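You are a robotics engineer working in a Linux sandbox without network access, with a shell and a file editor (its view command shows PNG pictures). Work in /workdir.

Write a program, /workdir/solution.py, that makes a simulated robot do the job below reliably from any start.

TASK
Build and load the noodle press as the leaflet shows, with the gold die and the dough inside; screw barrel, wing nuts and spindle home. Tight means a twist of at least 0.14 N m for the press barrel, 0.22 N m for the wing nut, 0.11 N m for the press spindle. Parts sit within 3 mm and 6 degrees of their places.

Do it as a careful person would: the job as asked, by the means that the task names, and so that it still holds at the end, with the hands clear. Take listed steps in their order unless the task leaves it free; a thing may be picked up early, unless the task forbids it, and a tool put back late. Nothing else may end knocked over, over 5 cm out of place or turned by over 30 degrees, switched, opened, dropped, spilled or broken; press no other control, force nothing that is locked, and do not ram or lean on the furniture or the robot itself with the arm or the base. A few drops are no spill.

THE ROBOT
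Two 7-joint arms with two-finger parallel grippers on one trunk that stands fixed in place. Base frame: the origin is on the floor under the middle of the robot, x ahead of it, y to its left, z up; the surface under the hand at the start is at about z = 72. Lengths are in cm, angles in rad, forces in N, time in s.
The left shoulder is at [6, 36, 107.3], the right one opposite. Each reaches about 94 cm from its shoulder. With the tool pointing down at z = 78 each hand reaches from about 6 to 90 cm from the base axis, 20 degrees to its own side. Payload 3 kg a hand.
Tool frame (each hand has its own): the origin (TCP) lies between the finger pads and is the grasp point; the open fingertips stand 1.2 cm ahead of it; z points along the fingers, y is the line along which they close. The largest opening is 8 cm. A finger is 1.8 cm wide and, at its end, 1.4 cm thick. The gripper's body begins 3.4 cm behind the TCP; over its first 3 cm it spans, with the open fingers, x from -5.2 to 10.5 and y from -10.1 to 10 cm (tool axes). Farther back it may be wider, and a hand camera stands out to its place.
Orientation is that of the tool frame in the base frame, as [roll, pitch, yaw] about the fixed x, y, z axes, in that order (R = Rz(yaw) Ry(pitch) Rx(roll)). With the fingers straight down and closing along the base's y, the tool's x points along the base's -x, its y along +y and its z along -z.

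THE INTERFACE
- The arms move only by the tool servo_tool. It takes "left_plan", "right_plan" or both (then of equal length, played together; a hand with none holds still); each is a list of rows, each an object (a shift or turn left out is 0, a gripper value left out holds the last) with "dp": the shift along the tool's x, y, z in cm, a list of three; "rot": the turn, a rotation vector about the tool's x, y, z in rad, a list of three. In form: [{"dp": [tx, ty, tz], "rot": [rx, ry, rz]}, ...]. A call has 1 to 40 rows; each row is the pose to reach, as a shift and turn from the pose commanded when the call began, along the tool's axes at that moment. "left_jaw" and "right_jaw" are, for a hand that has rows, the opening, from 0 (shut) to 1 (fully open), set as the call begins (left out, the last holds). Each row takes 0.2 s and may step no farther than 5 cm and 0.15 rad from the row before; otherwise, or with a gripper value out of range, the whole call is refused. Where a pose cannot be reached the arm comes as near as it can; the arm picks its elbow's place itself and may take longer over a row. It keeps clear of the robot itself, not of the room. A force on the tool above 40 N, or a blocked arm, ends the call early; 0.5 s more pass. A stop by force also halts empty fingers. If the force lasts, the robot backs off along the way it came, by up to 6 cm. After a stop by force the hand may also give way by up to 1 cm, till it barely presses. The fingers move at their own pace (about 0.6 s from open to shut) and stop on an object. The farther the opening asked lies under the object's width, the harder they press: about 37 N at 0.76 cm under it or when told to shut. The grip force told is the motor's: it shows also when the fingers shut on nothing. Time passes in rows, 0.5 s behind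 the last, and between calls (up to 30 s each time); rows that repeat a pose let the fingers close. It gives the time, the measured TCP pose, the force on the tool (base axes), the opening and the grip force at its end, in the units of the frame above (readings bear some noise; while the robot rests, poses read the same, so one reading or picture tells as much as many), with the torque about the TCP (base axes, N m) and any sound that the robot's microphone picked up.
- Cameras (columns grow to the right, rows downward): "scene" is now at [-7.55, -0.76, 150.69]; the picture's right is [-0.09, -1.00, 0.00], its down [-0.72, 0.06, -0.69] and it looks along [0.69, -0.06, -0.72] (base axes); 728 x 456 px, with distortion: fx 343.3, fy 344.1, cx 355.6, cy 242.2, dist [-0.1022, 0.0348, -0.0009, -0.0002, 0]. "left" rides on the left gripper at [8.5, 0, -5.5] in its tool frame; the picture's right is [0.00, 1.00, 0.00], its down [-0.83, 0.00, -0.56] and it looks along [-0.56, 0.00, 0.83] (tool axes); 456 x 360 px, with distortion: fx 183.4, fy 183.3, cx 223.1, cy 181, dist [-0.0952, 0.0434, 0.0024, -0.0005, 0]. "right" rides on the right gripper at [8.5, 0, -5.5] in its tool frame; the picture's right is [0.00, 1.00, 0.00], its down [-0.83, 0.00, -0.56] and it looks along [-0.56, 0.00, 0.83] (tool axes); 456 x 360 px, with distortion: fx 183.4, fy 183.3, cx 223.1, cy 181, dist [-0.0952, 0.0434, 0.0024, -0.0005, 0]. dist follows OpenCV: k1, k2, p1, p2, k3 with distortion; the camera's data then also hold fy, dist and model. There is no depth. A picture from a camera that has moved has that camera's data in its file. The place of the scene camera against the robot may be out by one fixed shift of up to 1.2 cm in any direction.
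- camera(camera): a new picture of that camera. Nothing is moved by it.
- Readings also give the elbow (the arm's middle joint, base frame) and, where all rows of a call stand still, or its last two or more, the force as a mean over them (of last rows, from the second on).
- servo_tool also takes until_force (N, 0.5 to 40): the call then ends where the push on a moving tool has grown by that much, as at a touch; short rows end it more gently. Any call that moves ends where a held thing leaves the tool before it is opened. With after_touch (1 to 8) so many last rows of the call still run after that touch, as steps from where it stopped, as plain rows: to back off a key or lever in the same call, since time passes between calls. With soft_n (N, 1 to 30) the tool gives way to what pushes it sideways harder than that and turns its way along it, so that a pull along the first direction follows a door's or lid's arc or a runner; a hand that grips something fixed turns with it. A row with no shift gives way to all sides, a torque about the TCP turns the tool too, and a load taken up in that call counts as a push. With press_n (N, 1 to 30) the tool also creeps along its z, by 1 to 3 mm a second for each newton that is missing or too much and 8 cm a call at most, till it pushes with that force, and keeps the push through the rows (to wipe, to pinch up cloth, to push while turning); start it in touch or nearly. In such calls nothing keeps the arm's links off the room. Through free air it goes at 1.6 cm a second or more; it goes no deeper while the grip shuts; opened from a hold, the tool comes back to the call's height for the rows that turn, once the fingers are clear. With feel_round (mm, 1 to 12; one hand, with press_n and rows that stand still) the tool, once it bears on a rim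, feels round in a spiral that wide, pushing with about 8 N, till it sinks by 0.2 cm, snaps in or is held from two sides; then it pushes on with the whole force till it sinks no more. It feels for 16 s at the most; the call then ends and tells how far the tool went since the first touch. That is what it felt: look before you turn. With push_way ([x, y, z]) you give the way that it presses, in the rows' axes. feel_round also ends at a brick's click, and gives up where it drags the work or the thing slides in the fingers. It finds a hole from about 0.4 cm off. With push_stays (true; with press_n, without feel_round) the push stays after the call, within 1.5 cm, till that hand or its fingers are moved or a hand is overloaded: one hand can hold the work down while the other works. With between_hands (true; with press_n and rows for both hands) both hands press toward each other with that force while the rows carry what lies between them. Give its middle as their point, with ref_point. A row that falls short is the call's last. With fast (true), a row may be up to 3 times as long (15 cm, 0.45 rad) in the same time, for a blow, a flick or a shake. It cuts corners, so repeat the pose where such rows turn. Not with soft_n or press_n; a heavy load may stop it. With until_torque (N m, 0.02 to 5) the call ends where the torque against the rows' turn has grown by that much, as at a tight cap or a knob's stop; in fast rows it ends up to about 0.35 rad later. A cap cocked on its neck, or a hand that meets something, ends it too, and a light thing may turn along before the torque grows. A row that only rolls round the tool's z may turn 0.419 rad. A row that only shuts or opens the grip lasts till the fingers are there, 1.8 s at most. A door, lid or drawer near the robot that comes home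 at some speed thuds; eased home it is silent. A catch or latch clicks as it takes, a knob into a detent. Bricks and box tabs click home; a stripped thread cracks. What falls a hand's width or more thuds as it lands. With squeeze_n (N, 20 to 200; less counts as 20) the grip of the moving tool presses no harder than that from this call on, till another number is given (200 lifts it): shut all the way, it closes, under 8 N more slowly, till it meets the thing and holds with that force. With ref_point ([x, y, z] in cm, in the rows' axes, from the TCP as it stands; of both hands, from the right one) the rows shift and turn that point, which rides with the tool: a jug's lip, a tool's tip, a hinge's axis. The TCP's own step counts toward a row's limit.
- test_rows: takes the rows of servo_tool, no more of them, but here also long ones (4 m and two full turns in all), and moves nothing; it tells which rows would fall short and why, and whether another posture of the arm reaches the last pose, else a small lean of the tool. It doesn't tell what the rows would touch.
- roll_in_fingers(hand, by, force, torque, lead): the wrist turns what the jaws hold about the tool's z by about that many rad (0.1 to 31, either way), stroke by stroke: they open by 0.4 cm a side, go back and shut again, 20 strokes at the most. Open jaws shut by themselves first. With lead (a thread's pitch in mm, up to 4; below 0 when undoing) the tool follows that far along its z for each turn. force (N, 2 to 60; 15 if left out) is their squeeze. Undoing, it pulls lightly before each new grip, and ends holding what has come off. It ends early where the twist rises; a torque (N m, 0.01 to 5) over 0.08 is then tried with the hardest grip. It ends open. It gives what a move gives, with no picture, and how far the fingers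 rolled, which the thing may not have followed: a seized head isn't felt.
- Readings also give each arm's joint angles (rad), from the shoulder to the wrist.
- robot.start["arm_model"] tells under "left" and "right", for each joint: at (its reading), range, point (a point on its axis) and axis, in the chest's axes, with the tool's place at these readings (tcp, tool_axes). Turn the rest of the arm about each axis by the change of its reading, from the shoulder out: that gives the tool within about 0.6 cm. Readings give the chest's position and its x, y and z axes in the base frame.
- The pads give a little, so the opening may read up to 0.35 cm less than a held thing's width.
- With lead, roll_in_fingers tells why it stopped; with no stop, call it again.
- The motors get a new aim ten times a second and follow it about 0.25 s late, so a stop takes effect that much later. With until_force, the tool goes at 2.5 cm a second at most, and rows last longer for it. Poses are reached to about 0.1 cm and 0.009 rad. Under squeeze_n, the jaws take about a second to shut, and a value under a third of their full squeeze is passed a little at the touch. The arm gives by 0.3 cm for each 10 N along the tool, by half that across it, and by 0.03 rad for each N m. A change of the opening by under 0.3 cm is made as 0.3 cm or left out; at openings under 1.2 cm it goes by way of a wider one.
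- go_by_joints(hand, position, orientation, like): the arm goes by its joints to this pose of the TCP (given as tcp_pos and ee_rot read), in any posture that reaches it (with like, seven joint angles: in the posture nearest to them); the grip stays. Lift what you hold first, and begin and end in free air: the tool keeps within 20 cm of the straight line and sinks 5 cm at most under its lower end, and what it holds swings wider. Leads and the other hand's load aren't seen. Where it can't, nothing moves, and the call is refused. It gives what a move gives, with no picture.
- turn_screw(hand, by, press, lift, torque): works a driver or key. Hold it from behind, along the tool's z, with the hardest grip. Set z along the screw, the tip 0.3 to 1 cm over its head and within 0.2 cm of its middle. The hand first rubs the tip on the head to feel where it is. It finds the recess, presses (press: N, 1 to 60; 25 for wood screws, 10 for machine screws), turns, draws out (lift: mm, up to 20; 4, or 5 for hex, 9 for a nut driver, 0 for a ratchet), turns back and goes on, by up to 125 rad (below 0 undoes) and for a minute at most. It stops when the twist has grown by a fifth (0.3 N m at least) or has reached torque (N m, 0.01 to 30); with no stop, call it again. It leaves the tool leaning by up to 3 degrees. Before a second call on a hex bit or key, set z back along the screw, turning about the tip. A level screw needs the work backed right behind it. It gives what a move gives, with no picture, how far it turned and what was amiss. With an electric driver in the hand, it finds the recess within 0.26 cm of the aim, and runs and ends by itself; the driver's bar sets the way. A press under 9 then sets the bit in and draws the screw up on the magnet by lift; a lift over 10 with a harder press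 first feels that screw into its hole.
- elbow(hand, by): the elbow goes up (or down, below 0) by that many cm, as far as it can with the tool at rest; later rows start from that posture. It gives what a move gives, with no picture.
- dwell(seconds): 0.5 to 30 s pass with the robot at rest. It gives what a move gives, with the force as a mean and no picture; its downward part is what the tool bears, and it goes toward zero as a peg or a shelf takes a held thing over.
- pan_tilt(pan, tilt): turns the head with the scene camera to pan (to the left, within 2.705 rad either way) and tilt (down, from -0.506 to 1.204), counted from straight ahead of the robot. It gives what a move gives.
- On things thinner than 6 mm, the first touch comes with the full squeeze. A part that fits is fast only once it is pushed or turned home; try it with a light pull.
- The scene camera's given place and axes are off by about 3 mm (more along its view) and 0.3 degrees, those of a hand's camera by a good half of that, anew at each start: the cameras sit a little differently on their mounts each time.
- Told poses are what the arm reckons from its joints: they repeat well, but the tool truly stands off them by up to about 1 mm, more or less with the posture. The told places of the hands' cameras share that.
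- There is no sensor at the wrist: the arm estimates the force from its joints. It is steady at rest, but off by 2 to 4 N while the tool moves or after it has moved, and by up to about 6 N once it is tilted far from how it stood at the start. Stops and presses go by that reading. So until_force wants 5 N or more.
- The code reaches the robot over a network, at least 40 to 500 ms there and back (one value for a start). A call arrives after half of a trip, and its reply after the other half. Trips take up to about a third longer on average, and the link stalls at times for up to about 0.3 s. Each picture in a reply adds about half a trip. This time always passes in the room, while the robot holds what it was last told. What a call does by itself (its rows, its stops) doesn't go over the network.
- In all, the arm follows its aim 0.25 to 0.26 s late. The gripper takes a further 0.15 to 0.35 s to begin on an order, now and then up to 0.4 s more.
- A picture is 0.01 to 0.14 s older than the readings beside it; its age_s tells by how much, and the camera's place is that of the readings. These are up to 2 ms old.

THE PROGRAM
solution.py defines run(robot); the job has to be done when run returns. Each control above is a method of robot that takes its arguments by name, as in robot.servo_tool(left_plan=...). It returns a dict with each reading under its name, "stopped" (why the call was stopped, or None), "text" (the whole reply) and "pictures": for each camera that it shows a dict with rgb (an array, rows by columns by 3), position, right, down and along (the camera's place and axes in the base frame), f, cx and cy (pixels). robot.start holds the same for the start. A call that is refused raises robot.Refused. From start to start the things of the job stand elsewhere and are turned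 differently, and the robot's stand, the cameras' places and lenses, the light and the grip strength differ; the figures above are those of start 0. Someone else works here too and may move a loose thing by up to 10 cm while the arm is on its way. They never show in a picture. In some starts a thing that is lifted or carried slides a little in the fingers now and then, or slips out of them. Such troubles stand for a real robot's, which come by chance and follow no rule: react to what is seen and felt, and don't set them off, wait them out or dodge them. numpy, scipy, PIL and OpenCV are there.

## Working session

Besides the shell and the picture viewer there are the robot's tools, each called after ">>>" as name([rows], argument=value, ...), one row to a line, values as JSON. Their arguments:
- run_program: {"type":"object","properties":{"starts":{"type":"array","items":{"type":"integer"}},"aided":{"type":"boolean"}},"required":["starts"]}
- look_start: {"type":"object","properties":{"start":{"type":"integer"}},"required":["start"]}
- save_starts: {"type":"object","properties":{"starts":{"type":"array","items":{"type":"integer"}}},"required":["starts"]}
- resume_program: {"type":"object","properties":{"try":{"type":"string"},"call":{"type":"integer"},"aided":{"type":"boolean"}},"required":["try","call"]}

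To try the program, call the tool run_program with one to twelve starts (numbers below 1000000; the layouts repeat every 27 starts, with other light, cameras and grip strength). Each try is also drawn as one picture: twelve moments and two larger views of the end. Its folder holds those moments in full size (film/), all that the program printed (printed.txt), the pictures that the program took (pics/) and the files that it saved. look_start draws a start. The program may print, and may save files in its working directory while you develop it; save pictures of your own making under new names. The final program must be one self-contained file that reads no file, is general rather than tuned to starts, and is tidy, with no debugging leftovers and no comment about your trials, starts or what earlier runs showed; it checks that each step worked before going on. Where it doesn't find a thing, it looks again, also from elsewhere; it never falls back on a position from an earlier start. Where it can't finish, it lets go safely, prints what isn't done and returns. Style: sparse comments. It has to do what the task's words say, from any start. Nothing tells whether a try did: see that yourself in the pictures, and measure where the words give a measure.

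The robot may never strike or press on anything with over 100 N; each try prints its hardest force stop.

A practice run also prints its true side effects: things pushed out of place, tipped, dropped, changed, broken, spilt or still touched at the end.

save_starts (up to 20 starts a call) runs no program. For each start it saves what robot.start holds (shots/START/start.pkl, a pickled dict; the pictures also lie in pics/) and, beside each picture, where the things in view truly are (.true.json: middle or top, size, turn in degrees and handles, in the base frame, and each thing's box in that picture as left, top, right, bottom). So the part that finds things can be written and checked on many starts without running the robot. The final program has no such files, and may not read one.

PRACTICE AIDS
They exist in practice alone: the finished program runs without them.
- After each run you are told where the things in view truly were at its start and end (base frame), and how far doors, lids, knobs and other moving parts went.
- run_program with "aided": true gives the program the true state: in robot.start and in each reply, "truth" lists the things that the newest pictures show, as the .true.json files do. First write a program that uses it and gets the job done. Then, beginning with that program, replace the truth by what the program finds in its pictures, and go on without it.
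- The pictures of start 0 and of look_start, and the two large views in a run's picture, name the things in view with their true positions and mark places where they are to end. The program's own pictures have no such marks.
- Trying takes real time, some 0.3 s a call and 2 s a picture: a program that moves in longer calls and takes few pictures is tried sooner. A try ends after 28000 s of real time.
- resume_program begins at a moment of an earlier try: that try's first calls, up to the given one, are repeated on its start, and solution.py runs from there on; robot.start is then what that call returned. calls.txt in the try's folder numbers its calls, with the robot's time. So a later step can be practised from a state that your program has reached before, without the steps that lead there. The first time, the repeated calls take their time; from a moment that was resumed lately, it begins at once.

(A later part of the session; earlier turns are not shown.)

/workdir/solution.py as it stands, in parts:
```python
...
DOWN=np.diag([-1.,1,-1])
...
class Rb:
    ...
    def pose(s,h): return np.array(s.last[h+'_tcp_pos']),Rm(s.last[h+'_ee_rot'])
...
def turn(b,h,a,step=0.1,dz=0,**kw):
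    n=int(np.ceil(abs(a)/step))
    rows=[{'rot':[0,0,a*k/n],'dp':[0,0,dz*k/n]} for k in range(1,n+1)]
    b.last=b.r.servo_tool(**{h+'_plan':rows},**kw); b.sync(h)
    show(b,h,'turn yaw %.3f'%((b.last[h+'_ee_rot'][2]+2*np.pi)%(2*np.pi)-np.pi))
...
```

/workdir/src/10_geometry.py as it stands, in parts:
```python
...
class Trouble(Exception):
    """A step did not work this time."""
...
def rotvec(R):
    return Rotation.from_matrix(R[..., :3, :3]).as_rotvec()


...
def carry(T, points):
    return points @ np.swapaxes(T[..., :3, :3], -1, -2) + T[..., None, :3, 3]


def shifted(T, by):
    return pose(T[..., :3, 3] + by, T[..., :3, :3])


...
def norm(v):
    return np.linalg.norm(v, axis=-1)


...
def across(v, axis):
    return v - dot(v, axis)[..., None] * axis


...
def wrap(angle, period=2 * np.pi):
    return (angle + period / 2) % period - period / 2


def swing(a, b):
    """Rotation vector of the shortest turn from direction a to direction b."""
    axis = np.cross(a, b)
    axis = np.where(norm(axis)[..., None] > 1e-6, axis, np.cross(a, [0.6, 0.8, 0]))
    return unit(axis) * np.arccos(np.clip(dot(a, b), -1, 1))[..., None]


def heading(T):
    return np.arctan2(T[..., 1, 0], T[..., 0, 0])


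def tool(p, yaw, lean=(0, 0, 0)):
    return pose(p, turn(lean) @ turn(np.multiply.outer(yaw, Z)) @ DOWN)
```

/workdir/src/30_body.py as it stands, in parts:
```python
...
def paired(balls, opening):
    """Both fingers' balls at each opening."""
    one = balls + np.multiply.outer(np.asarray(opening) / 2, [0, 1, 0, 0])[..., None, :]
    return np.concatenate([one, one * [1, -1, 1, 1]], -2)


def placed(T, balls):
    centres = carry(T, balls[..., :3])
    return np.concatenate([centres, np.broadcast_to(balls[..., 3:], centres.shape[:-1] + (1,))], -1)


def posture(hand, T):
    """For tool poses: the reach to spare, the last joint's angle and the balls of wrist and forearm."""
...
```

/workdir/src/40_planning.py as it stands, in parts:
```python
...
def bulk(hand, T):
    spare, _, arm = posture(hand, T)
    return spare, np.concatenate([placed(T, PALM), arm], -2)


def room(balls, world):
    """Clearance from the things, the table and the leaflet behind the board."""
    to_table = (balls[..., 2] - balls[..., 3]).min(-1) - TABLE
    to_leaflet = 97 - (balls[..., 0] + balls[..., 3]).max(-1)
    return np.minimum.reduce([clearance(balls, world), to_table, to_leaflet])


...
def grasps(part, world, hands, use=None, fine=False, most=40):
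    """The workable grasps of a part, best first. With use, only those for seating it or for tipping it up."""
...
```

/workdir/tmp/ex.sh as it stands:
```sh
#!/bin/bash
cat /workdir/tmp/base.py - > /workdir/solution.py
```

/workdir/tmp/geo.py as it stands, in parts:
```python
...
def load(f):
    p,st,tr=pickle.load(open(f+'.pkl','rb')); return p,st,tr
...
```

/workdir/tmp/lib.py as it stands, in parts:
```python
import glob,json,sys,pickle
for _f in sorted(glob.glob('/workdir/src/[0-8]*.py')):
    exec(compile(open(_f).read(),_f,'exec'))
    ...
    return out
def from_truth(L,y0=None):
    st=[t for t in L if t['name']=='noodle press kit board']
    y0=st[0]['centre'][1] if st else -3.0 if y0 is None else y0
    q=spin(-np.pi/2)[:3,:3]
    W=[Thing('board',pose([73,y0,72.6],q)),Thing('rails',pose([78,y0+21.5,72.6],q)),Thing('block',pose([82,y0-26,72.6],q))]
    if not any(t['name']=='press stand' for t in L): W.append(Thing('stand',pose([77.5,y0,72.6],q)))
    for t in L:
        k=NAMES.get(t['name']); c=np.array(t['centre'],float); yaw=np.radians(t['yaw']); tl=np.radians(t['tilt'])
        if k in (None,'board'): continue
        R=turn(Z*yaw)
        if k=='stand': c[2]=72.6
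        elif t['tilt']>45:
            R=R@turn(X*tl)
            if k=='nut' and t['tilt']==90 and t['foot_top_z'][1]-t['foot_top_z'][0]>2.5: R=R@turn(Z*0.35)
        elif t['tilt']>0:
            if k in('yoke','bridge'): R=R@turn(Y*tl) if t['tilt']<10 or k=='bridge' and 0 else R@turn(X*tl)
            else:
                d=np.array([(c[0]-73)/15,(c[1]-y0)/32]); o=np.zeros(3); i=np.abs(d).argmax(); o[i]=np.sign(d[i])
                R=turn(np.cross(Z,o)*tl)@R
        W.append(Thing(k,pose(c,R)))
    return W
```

```bash
cd /workdir; cat > src/60_hand.py <<'E'
# ---------------------------------------------------------------- moving one hand

def bearing(hand, T, roll):
    """A tool pose as place, lean and yaw, with the yaw counted so that the last joint stays in its range."""
    lean = swing(-Z, T[:3, 2])
    expected = np.arctan2(T[1, 3] + 36 * SIDES[hand], T[0, 3] - 6) - SIDES[hand] * roll
    yaw = expected + wrap(heading(turn(-lean) @ T[:3, :3] @ DOWN) - expected)
    return np.r_[T[:3, 3], lean, yaw]


def leg(a, b, step, angle=0.135):
    d = b - a
    if norm(d[:6]) < 1e-9:
        angle *= 2.9
    count = int(np.ceil(max(norm(d[:3]) / step, (norm(d[3:]) + 0.15 * min(norm(d[3:6]), abs(d[6]))) / angle) - 1e-9))
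    rows = a + np.outer(np.arange(1, count + 1) / max(count, 1), d)
    return tool(rows[:, :3], rows[:, 6], rows[:, 3:6]) if count else np.zeros((0, 4, 4))


def routes(a, b):
    """Ways from a to b: up, across and down, the lowest first, and then the same drawn back toward the robot."""
    low = max(a[2], b[2])
    for drawn_back in (False, True):
        for height in [low] + [h for h in (80, 84, 88, 92, 95, 98, 101, 105) if h > low + 1]:
            start, end = np.r_[a[:2], height, a[3:]], np.r_[b[:2], height, b[3:]]
            between = [np.r_[min(60, a[0], b[0]), (a[1] + b[1]) / 2, height, 0, 0, 0, (a[6] + b[6]) / 2]] * drawn_back
            in_passing = norm(end[:3] - start[:3]) / 4.6 * 0.11 + 0.15
            extra = (b[6] - a[6]) - np.clip(b[6] - a[6], -in_passing, in_passing)
            if abs(extra) > 0.3 and not drawn_back:
                yield [a, start, start + np.eye(7)[6] * extra, end, b]
                yield [a, start, end - np.eye(7)[6] * extra, end, b]
            yield [a, start, *between, end, b]


class Hand:
    def __init__(self, cell, name):
        self.cell, self.name = cell, name
        self.load = None
        self.parked = False

    def reading(self, key):
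        return self.cell.reply[f'{self.name}_{key}']

    @property
    def T(self):
        return pose(self.reading('tcp_pos'), Rotation.from_euler('xyz', self.reading('ee_rot')).as_matrix())

    @property
    def p(self):
        return self.T[:3, 3]

    @property
    def opening(self):
        return self.reading('opening')

    @property
    def roll(self):
        return self.reading('joint angles')[6]

    def send(self, shifts, turns, jaw=None, **options):
        """Plays rows given in the tool's axes. Returns why the call stopped, if it did."""
        options[f'{self.name}_plan'] = [{'dp': list(map(float, d)), 'rot': list(map(float, w))} for d, w in zip(shifts, turns)]
        if jaw is not None:
            options[f'{self.name}_jaw'] = float(np.clip(jaw / 8, 0, 1))
        self.parked = False
        self.cell.reply = self.cell.robot.servo_tool(**options)
        return self.cell.reply['stopped']

    def play(self, poses, jaw=None, **options):
        """Goes through poses of the base frame."""
        while len(poses):
            rows = inv(self.T) @ poses[:40]
            turns = rotvec(rows)
            count = next((i for i in range(1, len(rows)) if norm(turns[i]) > 2.95), len(rows))
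            stopped = self.send(rows[:count, :3, 3], turns[:count], jaw, **options)
            if stopped:
                return stopped
            poses, jaw = poses[count:], None
            if len(poses):
                poses = np.concatenate([self.between(poses[0], 4.6)[:-1], poses])
        return None

    def between(self, goal, step, angle=0.135):
        start = self.T
        d, w = goal[:3, 3] - start[:3, 3], rotvec(goal @ inv(start))
        rolls_only = norm(d) < 0.3 and norm(across(w, start[:3, 2])) < 0.02 and norm(w) > 0.3
        count = int(np.ceil(max(norm(d) / step, norm(w) / (0.145 if rolls_only else angle), 1)))
        share = np.arange(1, count + 1)[:, None] / count
        return pose(start[:3, 3] + share * d, turn(share * w) @ start[:3, :3])

    def line(self, goal, step=3.0, jaw=None, **options):
        return self.play(self.between(goal, step), jaw, **options)

    def settle(self, goal, within=0.05):
        """Goes to a near pose and takes out what the joints' friction leaves."""
        for _ in range(4):
            if norm((self.p - goal[:3, 3])[:2]) < within and abs(self.p[2] - goal[2, 3]) < 0.15 \
                    and norm(rotvec(goal @ inv(self.T))) < within / 10:
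                break
            self.line(goal, 1.5)

    def touch_down(self, goal, force=6.0, step=0.3):
        """Sinks toward the pose; true if something was met on the way."""
        return 'force' in (self.line(goal, step, until_force=force) or '')

    def set_jaw(self, opening, rows=3, **options):
        self.send(np.zeros((rows, 3)), np.zeros((rows, 3)), opening, **options)

    def gaps(self, poses, world):
        spare, balls = bulk(self.name, poses)
        extra = paired(FINGER, self.opening)
        if self.load:
            hull = carry(self.load.T, self.load.shape.hull)
            extra = np.vstack([extra, np.c_[hull, np.full(len(hull), 0.3)]])
        gap = room(balls, world)
        return spare, gap, np.minimum(gap, room(placed(poses, extra), world))

    def route(self, goal, world):
        a, b = bearing(self.name, self.T, self.roll), bearing(self.name, goal, posture(self.name, goal)[1])
        ends = self.gaps(np.array([self.T, goal]), world)
        best, best_margin = None, -np.inf
        for way in routes(a, b):
            parts = [leg(p, q, 1.4, 0.09) for p, q in zip(way, way[1:])]
            poses = np.concatenate([goal[None], *parts])
            spare, bulk_gap, gap = self.gaps(poses, world)
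            crossing = slice(1 + len(parts[0]), len(poses) - len(parts[-1]))
            short_hop = norm(a[:3] - b[:3]) < 8 and norm((a - b)[:2]) < 2 and norm((a - b)[3:]) < 0.2
            wanted = min(1.3, ends[2].min() - 0.3) if short_hop else 1.3
            margin = min(gap[crossing].min(initial=9) - wanted, bulk_gap.min() - min(0.5, ends[1].min() - 0.3),
                         (spare.min() - min(0, ends[0].min())) / 2 + 0.5)
            if margin > best_margin:
                best, best_margin = way, margin
            if margin >= 0:
                break
        if best_margin < -1.0:
            raise Trouble('no free way for the hand')
        steps = [2.5] + [4.6] * (len(best) - 3) + [3.0]
        return np.concatenate([*(leg(p, q, s) for p, q, s in zip(best, best[1:], steps)), goal[None]][:-1] or [goal[None]])

    def go(self, goal, jaw=None):
        """Travels to the pose around everything that is known."""
        self.cell.make_way(self)
        for _ in range(3):
            stopped = self.play(self.route(goal, self.cell.obstacles()), jaw)
            if self.load and self.opening < self.load.width - 0.6:
                self.load = None
                raise Trouble('it slipped out of the fingers')
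            if stopped and 'left the tool' not in stopped:
                raise Trouble(f'the arm was stopped: {stopped}')
            if norm(self.p - goal[:3, 3]) < 1 and norm(rotvec(goal @ inv(self.T))) < 0.06:
                return
        raise Trouble('the arm did not get there')

    def park(self):
        side = SIDES[self.name]
        yaw = np.clip(side * bearing(self.name, self.T, self.roll)[6], -2.0, 2.9) * side
        self.play(self.route(tool([38, -47 * side, 101], yaw), self.cell.obstacles()))
        self.parked = True


E
cat > tmp/collect.py <<'E'
import pickle
NAMES={'press bridge':'bridge','round-hole die':'die','ribbon die':'ribbon die','noodle cup':'cup','noodle dough roll':'dough','piston':'piston','press yoke':'yoke','press barrel':'barrel','wing nut':'nut','press spindle':'spindle','press stand':'stand','noodle press kit board':'board'}
FROM_TRUTH
def tl(r):
    T=r.get('truth') or []
    return T['things'] if isinstance(T,dict) else T
class Cell:
    def __init__(s,robot):
        s.robot=robot; s.reply=robot.start; s.world=[]; s.hands={n:Hand(s,n) for n in SIDES}; s.log=[]; s.seen=list(tl(robot.start)); s.both=True
    def obstacles(s): return s.world
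    def make_way(s,h):
        for o in s.hands.values():
            if o is not h and not o.parked and not s.both: o.park()
    def shot(s,h,tag):
        r=s.robot.camera(camera=h); p=dict(r['pictures'][h]); L=tl(r)
        p['png']=cv2.imencode('.png',p.pop('rgb'))[1]
        s.log.append(dict(tag=tag,hand=h,pic=p,truth=L,T=s.hands[h].T,opening=s.hands[h].opening,q=s.reply[h+'_joint angles']))
        for t in L:
            s.seen=[o for o in s.seen if not(o['name']==t['name'] and (t['name']!='wing nut' or np.allclose(o['centre'],t['centre'],atol=1)))]+[t]
def cam_pose(eye,yaw,slope):
    R=turn(Z*yaw)@turn(Y*(0.594-slope))@DOWN
    return pose(np.array(eye)-R@[8.5,0,-5.5],R)
def run(robot):
    c=Cell(robot); c.world=from_truth(c.seen)
    for k,(x,yr,yl,slope) in enumerate([(60,-42,22,0.2),(60,-20,4,0.2),(72,-16,8,0.35),(72,-40,24,0.35)]):
        for n,y in (('right',yr),('left',yl)):
            c.hands[n].go(cam_pose([x,y,106],0,slope),jaw=8); c.shot(n,'survey%d'%k)
    c.both=False
    c.world=from_truth(c.seen)
    parts=sorted([t for t in c.world if t.kind not in FIXED+('ribbon die',)],key=lambda t:t.p[1])
    for part in parts:
        O=[t for t in c.world if t is not part]
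        g=grasps(part,O,SIDES) or grasps(part,O,SIDES,fine=True)
        if not g: print('no grasp',part.kind); continue
        g=g[0]; h=c.hands[g.hand]
        try:
            for up in (11,5):
                h.go(shifted(g.T,up*Z),jaw=8 if up>6 else g.opening); c.shot(g.hand,(part.kind,part.p.tolist(),up))
                sp,roll,B=posture(g.hand,h.T)
            print(part.kind,g.hand,'roll err %.2f'%(roll-h.roll),'e',(h.p-g.T[:3,3]).round(2),'t',c.reply['time'])
        except Trouble as e: print(part.kind,e)
    pickle.dump(c.log,open('log.pkl','wb'))
E
python3 - <<'E'
import glob
src=''.join(open(f).read() for f in sorted(glob.glob('/workdir/src/[0-8]*.py')))
lib=open('/workdir/tmp/lib.py').read(); ft=lib[lib.index('def from_truth'):]
open('/workdir/solution.py','w').write(src+open('/workdir/tmp/collect.py').read().replace('FROM_TRUTH',ft))
E
python3 -c "import solution"
```

```text
(no output)
```

>>> run_program(starts=[27,28,29,30], aided=true)

```text
start 27: the program crashed; ended at 13 s after 11 calls; force stops 0; side effects: none; picture: runs/030_start27/film.png
truly, at the start (base frame, cm): press bridge middle [82.0, 23.5, 74.6], turned -90.0 degrees; round-hole die middle [87.2, 12.5, 73.1], turned -177.0 degrees; noodle cup middle [61.1, 2.1, 74.4], turned -32.0 degrees; noodle dough roll middle [86.0, -14.4, 74.2], turned -19.0 degrees; piston middle [75.1, -12.4, 74.1], turned 2.0 degrees; press yoke middle [73.0, 23.5, 74.4], turned -90.0 degrees; press barrel middle [66.0, -30.7, 75.4], turned 126.0 degrees; wing nut middle [64.9, 14.4, 73.4], turned -23.0 degrees; wing nut middle [56.5, 16.1, 72.8], turned 147.0 degrees; press spindle middle [88.5, -29.5, 73.9], turned 52.0 degrees; ribbon die middle [64.0, 27.0, 73.1],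 turned -90.0 degrees; noodle press kit board middle [73.0, 2.0, 73.7], turned -90.0 degrees; press stand middle [77.5, 2.0, 81.7], turned -90.0 degrees
truly, at the end (base frame, cm): press bridge middle [82.0, 23.5, 74.6], turned -90.0 degrees; round-hole die middle [87.2, 12.5, 73.1], turned -177.0 degrees; noodle cup middle [61.1, 2.1, 74.4], turned -32.0 degrees; noodle dough roll middle [86.0, -14.4, 74.2], turned -19.0 degrees; piston middle [75.1, -12.4, 74.1], turned 2.0 degrees; press yoke middle [73.0, 23.5, 74.4], turned -90.0 degrees; press barrel middle [66.0, -30.7, 75.4], turned 126.0 degrees; wing nut middle [64.9, 14.4, 73.4], turned -23.0 degrees; wing nut middle [56.5, 16.1, 72.8], turned 147.0 degrees; press spindle middle [88.5, -29.5, 73.9], turned 52.0 degrees; press stand middle [77.5, 2.0, 81.7], turned -90.0 degrees; noodle press kit board middle [73.0, 2.0, 73.7], turned -90.0 degrees; ribbon die middle [64.0, 27.0, 73.1], turned -90.0 degrees; noodle press leaflet middle [105.9, 5.8, 85.3], turned -74.0 degrees
Traceback (most recent call last):
  File "solution.py", line 816, in run
    c.hands[n].go(cam_pose([x,y,106],0,slope),jaw=8); c.shot(n,'survey%d'%k)
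    ~~~~~~~~~~~~~^^^^^^^^^^^^^^^^^^^^^^^^^^^^^^^^^^^
  File "solution.py", line 760, in go
    raise Trouble('the arm did not get there')
<run_path>.Trouble: the arm did not get there

start 28: the program crashed; ended at 12 s after 11 calls; force stops 0; side effects: none; picture: runs/030_start28/film.png
truly, at the start (base frame, cm): press bridge middle [82.0, 18.5, 74.6], turned -90.0 degrees; round-hole die middle [66.6, 6.4, 73.1], turned 66.0 degrees; noodle cup middle [59.2, -29.9, 74.4], turned 147.0 degrees; noodle dough roll middle [56.1, -14.4, 73.6], turned -68.0 degrees; piston middle [58.8, -8.0, 74.1], turned -18.0 degrees; press yoke middle [64.4, 17.5, 73.8], turned -130.0 degrees; press barrel middle [86.7, -35.8, 75.3], turned 136.0 degrees; wing nut middle [88.9, 6.3, 72.8], turned -2.0 degrees; wing nut middle [68.1, -7.5, 73.4], turned -172.0 degrees; press spindle middle [72.4, -33.4, 74.5], turned 154.0 degrees; ribbon die middle [63.2, 22.8, 73.1], turned -92.0 degrees; press stand middle [77.5, -3.0, 81.7], turned -90.0 degrees; noodle press kit board middle [73.0, -3.0, 73.7], turned -90.0 degrees
truly, at the end (base frame, cm): press bridge middle [82.0, 18.5, 74.6], turned -90.0 degrees; round-hole die middle [66.6, 6.4, 73.1], turned 66.0 degrees; noodle cup middle [59.2, -29.9, 74.4], turned 147.0 degrees; noodle dough roll middle [56.1, -14.4, 73.6], turned -68.0 degrees; piston middle [58.8, -8.0, 74.1], turned -18.0 degrees; press yoke middle [64.4, 17.5, 73.8], turned -130.0 degrees; press barrel middle [86.7, -35.8, 75.3], turned 136.0 degrees; wing nut middle [88.9, 6.3, 72.8], turned -2.0 degrees; wing nut middle [68.1, -7.5, 73.4], turned -172.0 degrees; press spindle middle [72.4, -33.4, 74.5], turned 154.0 degrees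; press stand middle [77.5, -3.0, 81.7], turned -90.0 degrees; noodle press kit board middle [73.0, -3.0, 73.7], turned -90.0 degrees; ribbon die middle [63.2, 22.8, 73.1], turned -92.0 degrees; noodle press leaflet middle [109.0, -2.5, 85.3], turned -82.0 degrees
Traceback (most recent call last):
  File "solution.py", line 816, in run
    c.hands[n].go(cam_pose([x,y,106],0,slope),jaw=8); c.shot(n,'survey%d'%k)
    ~~~~~~~~~~~~~^^^^^^^^^^^^^^^^^^^^^^^^^^^^^^^^^^^
  File "solution.py", line 760, in go
    raise Trouble('the arm did not get there')
<run_path>.Trouble: the arm did not get there

start 29: the program crashed; ended at 14 s after 11 calls; force stops 0; side effects: none; picture: runs/030_start29/film.png
truly, at the start (base frame, cm): press bridge middle [64.5, 14.8, 74.4], turned -97.0 degrees; round-hole die middle [64.0, 14.0, 73.1], turned -90.0 degrees; noodle cup middle [85.4, -34.6, 74.4], turned 100.0 degrees; noodle dough roll middle [56.6, -29.9, 73.9], turned -96.0 degrees; piston middle [57.1, -16.5, 73.9], turned 149.0 degrees; press yoke middle [80.0, 17.7, 74.4], turned -92.0 degrees; press barrel middle [74.5, -31.8, 75.5], turned -108.0 degrees; wing nut middle [63.3, -1.1, 73.4], turned -176.0 degrees; wing nut middle [86.9, -9.3, 73.4], turned -165.0 degrees; press spindle middle [91.2, -16.2, 73.4], turned -34.0 degrees; ribbon die middle [64.0, 22.0, 73.1], turned -90.0 degrees; noodle press kit board middle [73.0, -3.0, 73.7], turned -90.0 degrees; press stand middle [77.5, -3.0, 81.7], turned -90.0 degrees
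truly, at the end (base frame, cm): press bridge middle [64.5, 14.8, 74.4], turned -97.0 degrees; round-hole die middle [64.0, 14.0, 73.1], turned -90.0 degrees; noodle cup middle [85.4, -34.6, 74.4], turned 100.0 degrees; noodle dough roll middle [56.6, -29.9, 73.9], turned -96.0 degrees; piston middle [57.1, -16.5, 73.9], turned 149.0 degrees; press yoke middle [80.0, 17.7, 74.4], turned -92.0 degrees; press barrel middle [74.5, -31.8, 75.5], turned -108.0 degrees; wing nut middle [63.3, -1.1, 73.4], turned -176.0 degrees; wing nut middle [86.9, -9.3, 73.4], turned -165.0 degrees; press spindle middle [91.2, -16.2, 73.4], turned -34.0 degrees; press stand middle [77.5, -3.0, 81.7], turned -90.0 degrees; noodle press kit board middle [73.0, -3.0, 73.7], turned -90.0 degrees; ribbon die middle [64.0, 22.0, 73.1], turned -90.0 degrees; noodle press leaflet middle [105.7, 1.3, 85.3], turned -96.0 degrees
Traceback (most recent call last):
  File "solution.py", line 816, in run
    c.hands[n].go(cam_pose([x,y,106],0,slope),jaw=8); c.shot(n,'survey%d'%k)
    ~~~~~~~~~~~~~^^^^^^^^^^^^^^^^^^^^^^^^^^^^^^^^^^^
  File "solution.py", line 760, in go
    raise Trouble('the arm did not get there')
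<run_path>.Trouble: the arm did not get there

start 30: the program crashed; ended at 14 s after 11 calls; force stops 0; side effects: none; picture: runs/030_start30/film.png
truly, at the start (base frame, cm): press bridge middle [82.0, 18.5, 74.6], turned -90.0 degrees; round-hole die middle [64.6, 16.5, 73.1], turned -89.0 degrees; noodle cup middle [68.5, -26.1, 74.4], turned -170.0 degrees; noodle dough roll middle [85.4, -38.6, 73.6], turned 91.0 degrees; piston middle [61.0, -35.9, 73.9], turned 118.0 degrees; press yoke middle [67.1, 14.5, 73.7], turned 35.0 degrees; press barrel middle [56.3, -27.2, 75.3], turned -116.0 degrees; wing nut middle [62.3, -4.4, 73.4], turned 21.0 degrees; wing nut middle [68.0, -11.3, 73.4], turned 108.0 degrees; press spindle middle [61.4, -12.0, 74.5], turned -150.0 degrees; ribbon die middle [64.0, 22.0, 73.1], turned -90.0 degrees; press stand middle [77.5, -3.0, 81.7], turned -90.0 degrees; noodle press kit board middle [73.0, -3.0, 73.7], turned -90.0 degrees
truly, at the end (base frame, cm): press bridge middle [82.0, 18.5, 74.6], turned -90.0 degrees; round-hole die middle [64.6, 16.5, 73.1], turned -89.0 degrees; noodle cup middle [68.5, -26.1, 74.4], turned -170.0 degrees; noodle dough roll middle [85.4, -38.6, 73.6], turned 91.0 degrees; piston middle [61.0, -35.9, 73.9], turned 118.0 degrees; press yoke middle [67.1, 14.5, 73.7], turned 35.0 degrees; press barrel middle [56.3, -27.2, 75.3], turned -116.0 degrees; wing nut middle [62.3, -4.4, 73.4], turned 21.0 degrees; wing nut middle [68.0, -11.3, 73.4], turned 108.0 degrees; press spindle middle [61.4, -12.0, 74.5], turned -150.0 degrees; press stand middle [77.5, -3.0, 81.7], turned -90.0 degrees; noodle press kit board middle [73.0, -3.0, 73.7], turned -90.0 degrees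; ribbon die middle [64.0, 22.0, 73.1], turned -90.0 degrees; noodle press leaflet middle [108.5, -6.0, 85.3], turned -93.0 degrees
Traceback (most recent call last):
  File "solution.py", line 816, in run
    c.hands[n].go(cam_pose([x,y,106],0,slope),jaw=8); c.shot(n,'survey%d'%k)
    ~~~~~~~~~~~~~^^^^^^^^^^^^^^^^^^^^^^^^^^^^^^^^^^^
  File "solution.py", line 760, in go
    raise Trouble('the arm did not get there')
<run_path>.Trouble: the arm did not get there
```

```bash
cd /workdir; ls; ls runs | tail -5; ls src tmp; wc -l src/*; cat tmp/collect.py; cat tmp/lib.py
```

```text
pics
runs
shots
solution.py
src
start0
tmp
029_start3
030_start27
030_start28
030_start29
030_start30
src:
10_geometry.py
20_shapes.py
30_body.py
40_planning.py
60_hand.py

tmp:
base.py
collect.py
ex.sh
ex_head.txt
geo.py
last.sh
lib.py
list.py
m1.py
mont.py
p1.txt
p2.txt
plantest.py
reach.py
sheet.py
sheet0.png
sheet1.png
sheet2.png
shifttest.py
t.py
v.png
v1.png
   90 src/10_geometry.py
  135 src/20_shapes.py
   53 src/30_body.py
  330 src/40_planning.py
  160 src/60_hand.py
  768 total
import pickle
NAMES={'press bridge':'bridge','round-hole die':'die','ribbon die':'ribbon die','noodle cup':'cup','noodle dough roll':'dough','piston':'piston','press yoke':'yoke','press barrel':'barrel','wing nut':'nut','press spindle':'spindle','press stand':'stand','noodle press kit board':'board'}
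FROM_TRUTH
def tl(r):
    T=r.get('truth') or []
    return T['things'] if isinstance(T,dict) else T
class Cell:
    def __init__(s,robot):
        s.robot=robot; s.reply=robot.start; s.world=[]; s.hands={n:Hand(s,n) for n in SIDES}; s.log=[]; s.seen=list(tl(robot.start)); s.both=True
    def obstacles(s): return s.world
    def make_way(s,h):
        for o in s.hands.values():
            if o is not h and not o.parked and not s.both: o.park()
    def shot(s,h,tag):
        r=s.robot.camera(camera=h); p=dict(r['pictures'][h]); L=tl(r)
        p['png']=cv2.imencode('.png',p.pop('rgb'))[1]
        s.log.append(dict(tag=tag,hand=h,pic=p,truth=L,T=s.hands[h].T,opening=s.hands[h].opening,q=s.reply[h+'_joint angles']))
        for t in L:
            s.seen=[o for o in s.seen if not(o['name']==t['name'] and (t['name']!='wing nut' or np.allclose(o['centre'],t['centre'],atol=1)))]+[t]
def cam_pose(eye,yaw,slope):
    R=turn(Z*yaw)@turn(Y*(0.594-slope))@DOWN
    return pose(np.array(eye)-R@[8.5,0,-5.5],R)
def run(robot):
    c=Cell(robot); c.world=from_truth(c.seen)
    for k,(x,yr,yl,slope) in enumerate([(60,-42,22,0.2),(60,-20,4,0.2),(72,-16,8,0.35),(72,-40,24,0.35)]):
        for n,y in (('right',yr),('left',yl)):
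            c.hands[n].go(cam_pose([x,y,106],0,slope),jaw=8); c.shot(n,'survey%d'%k)
    c.both=False
    c.world=from_truth(c.seen)
    parts=sorted([t for t in c.world if t.kind not in FIXED+('ribbon die',)],key=lambda t:t.p[1])
    for part in parts:
        O=[t for t in c.world if t is not part]
        g=grasps(part,O,SIDES) or grasps(part,O,SIDES,fine=True)
        if not g: print('no grasp',part.kind); continue
        g=g[0]; h=c.hands[g.hand]
        try:
            for up in (11,5):
                h.go(shifted(g.T,up*Z),jaw=8 if up>6 else g.opening); c.shot(g.hand,(part.kind,part.p.tolist(),up))
                sp,roll,B=posture(g.hand,h.T)
            print(part.kind,g.hand,'roll err %.2f'%(roll-h.roll),'e',(h.p-g.T[:3,3]).round(2),'t',c.reply['time'])
        except Trouble as e: print(part.kind,e)
    pickle.dump(c.log,open('log.pkl','wb'))
import glob,json,sys,pickle
for _f in sorted(glob.glob('/workdir/src/[0-8]*.py')):
    exec(compile(open(_f).read(),_f,'exec'))
NAMES={'press bridge':'bridge','round-hole die':'die','ribbon die':'ribbon die','noodle cup':'cup','noodle dough roll':'dough','piston':'piston','press yoke':'yoke','press barrel':'barrel','wing nut':'nut','press spindle':'spindle','press stand':'stand','noodle press kit board':'board'}
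def truth_of(s):
    out=[]
    for f in glob.glob(f'/workdir/shots/{s}/pics/000_*.true.json'):
        T=json.load(open(f)); T=T['things'] if isinstance(T,dict) else T
        for t in T:
            if t['name'] in NAMES and not any(o['name']==t['name'] and np.allclose(o['centre'],t['centre'],atol=0.3) for o in out): out.append(t)
    return out
def from_truth(L,y0=None):
    st=[t for t in L if t['name']=='noodle press kit board']
    y0=st[0]['centre'][1] if st else -3.0 if y0 is None else y0
    q=spin(-np.pi/2)[:3,:3]
    W=[Thing('board',pose([73,y0,72.6],q)),Thing('rails',pose([78,y0+21.5,72.6],q)),Thing('block',pose([82,y0-26,72.6],q))]
    if not any(t['name']=='press stand' for t in L): W.append(Thing('stand',pose([77.5,y0,72.6],q)))
    for t in L:
        k=NAMES.get(t['name']); c=np.array(t['centre'],float); yaw=np.radians(t['yaw']); tl=np.radians(t['tilt'])
        if k in (None,'board'): continue
        R=turn(Z*yaw)
        if k=='stand': c[2]=72.6
        elif t['tilt']>45:
            R=R@turn(X*tl)
            if k=='nut' and t['tilt']==90 and t['foot_top_z'][1]-t['foot_top_z'][0]>2.5: R=R@turn(Z*0.35)
        elif t['tilt']>0:
            if k in('yoke','bridge'): R=R@turn(Y*tl) if t['tilt']<10 or k=='bridge' and 0 else R@turn(X*tl)
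            else:
                d=np.array([(c[0]-73)/15,(c[1]-y0)/32]); o=np.zeros(3); i=np.abs(d).argmax(); o[i]=np.sign(d[i])
                R=turn(np.cross(Z,o)*tl)@R
        W.append(Thing(k,pose(c,R)))
    return W
```

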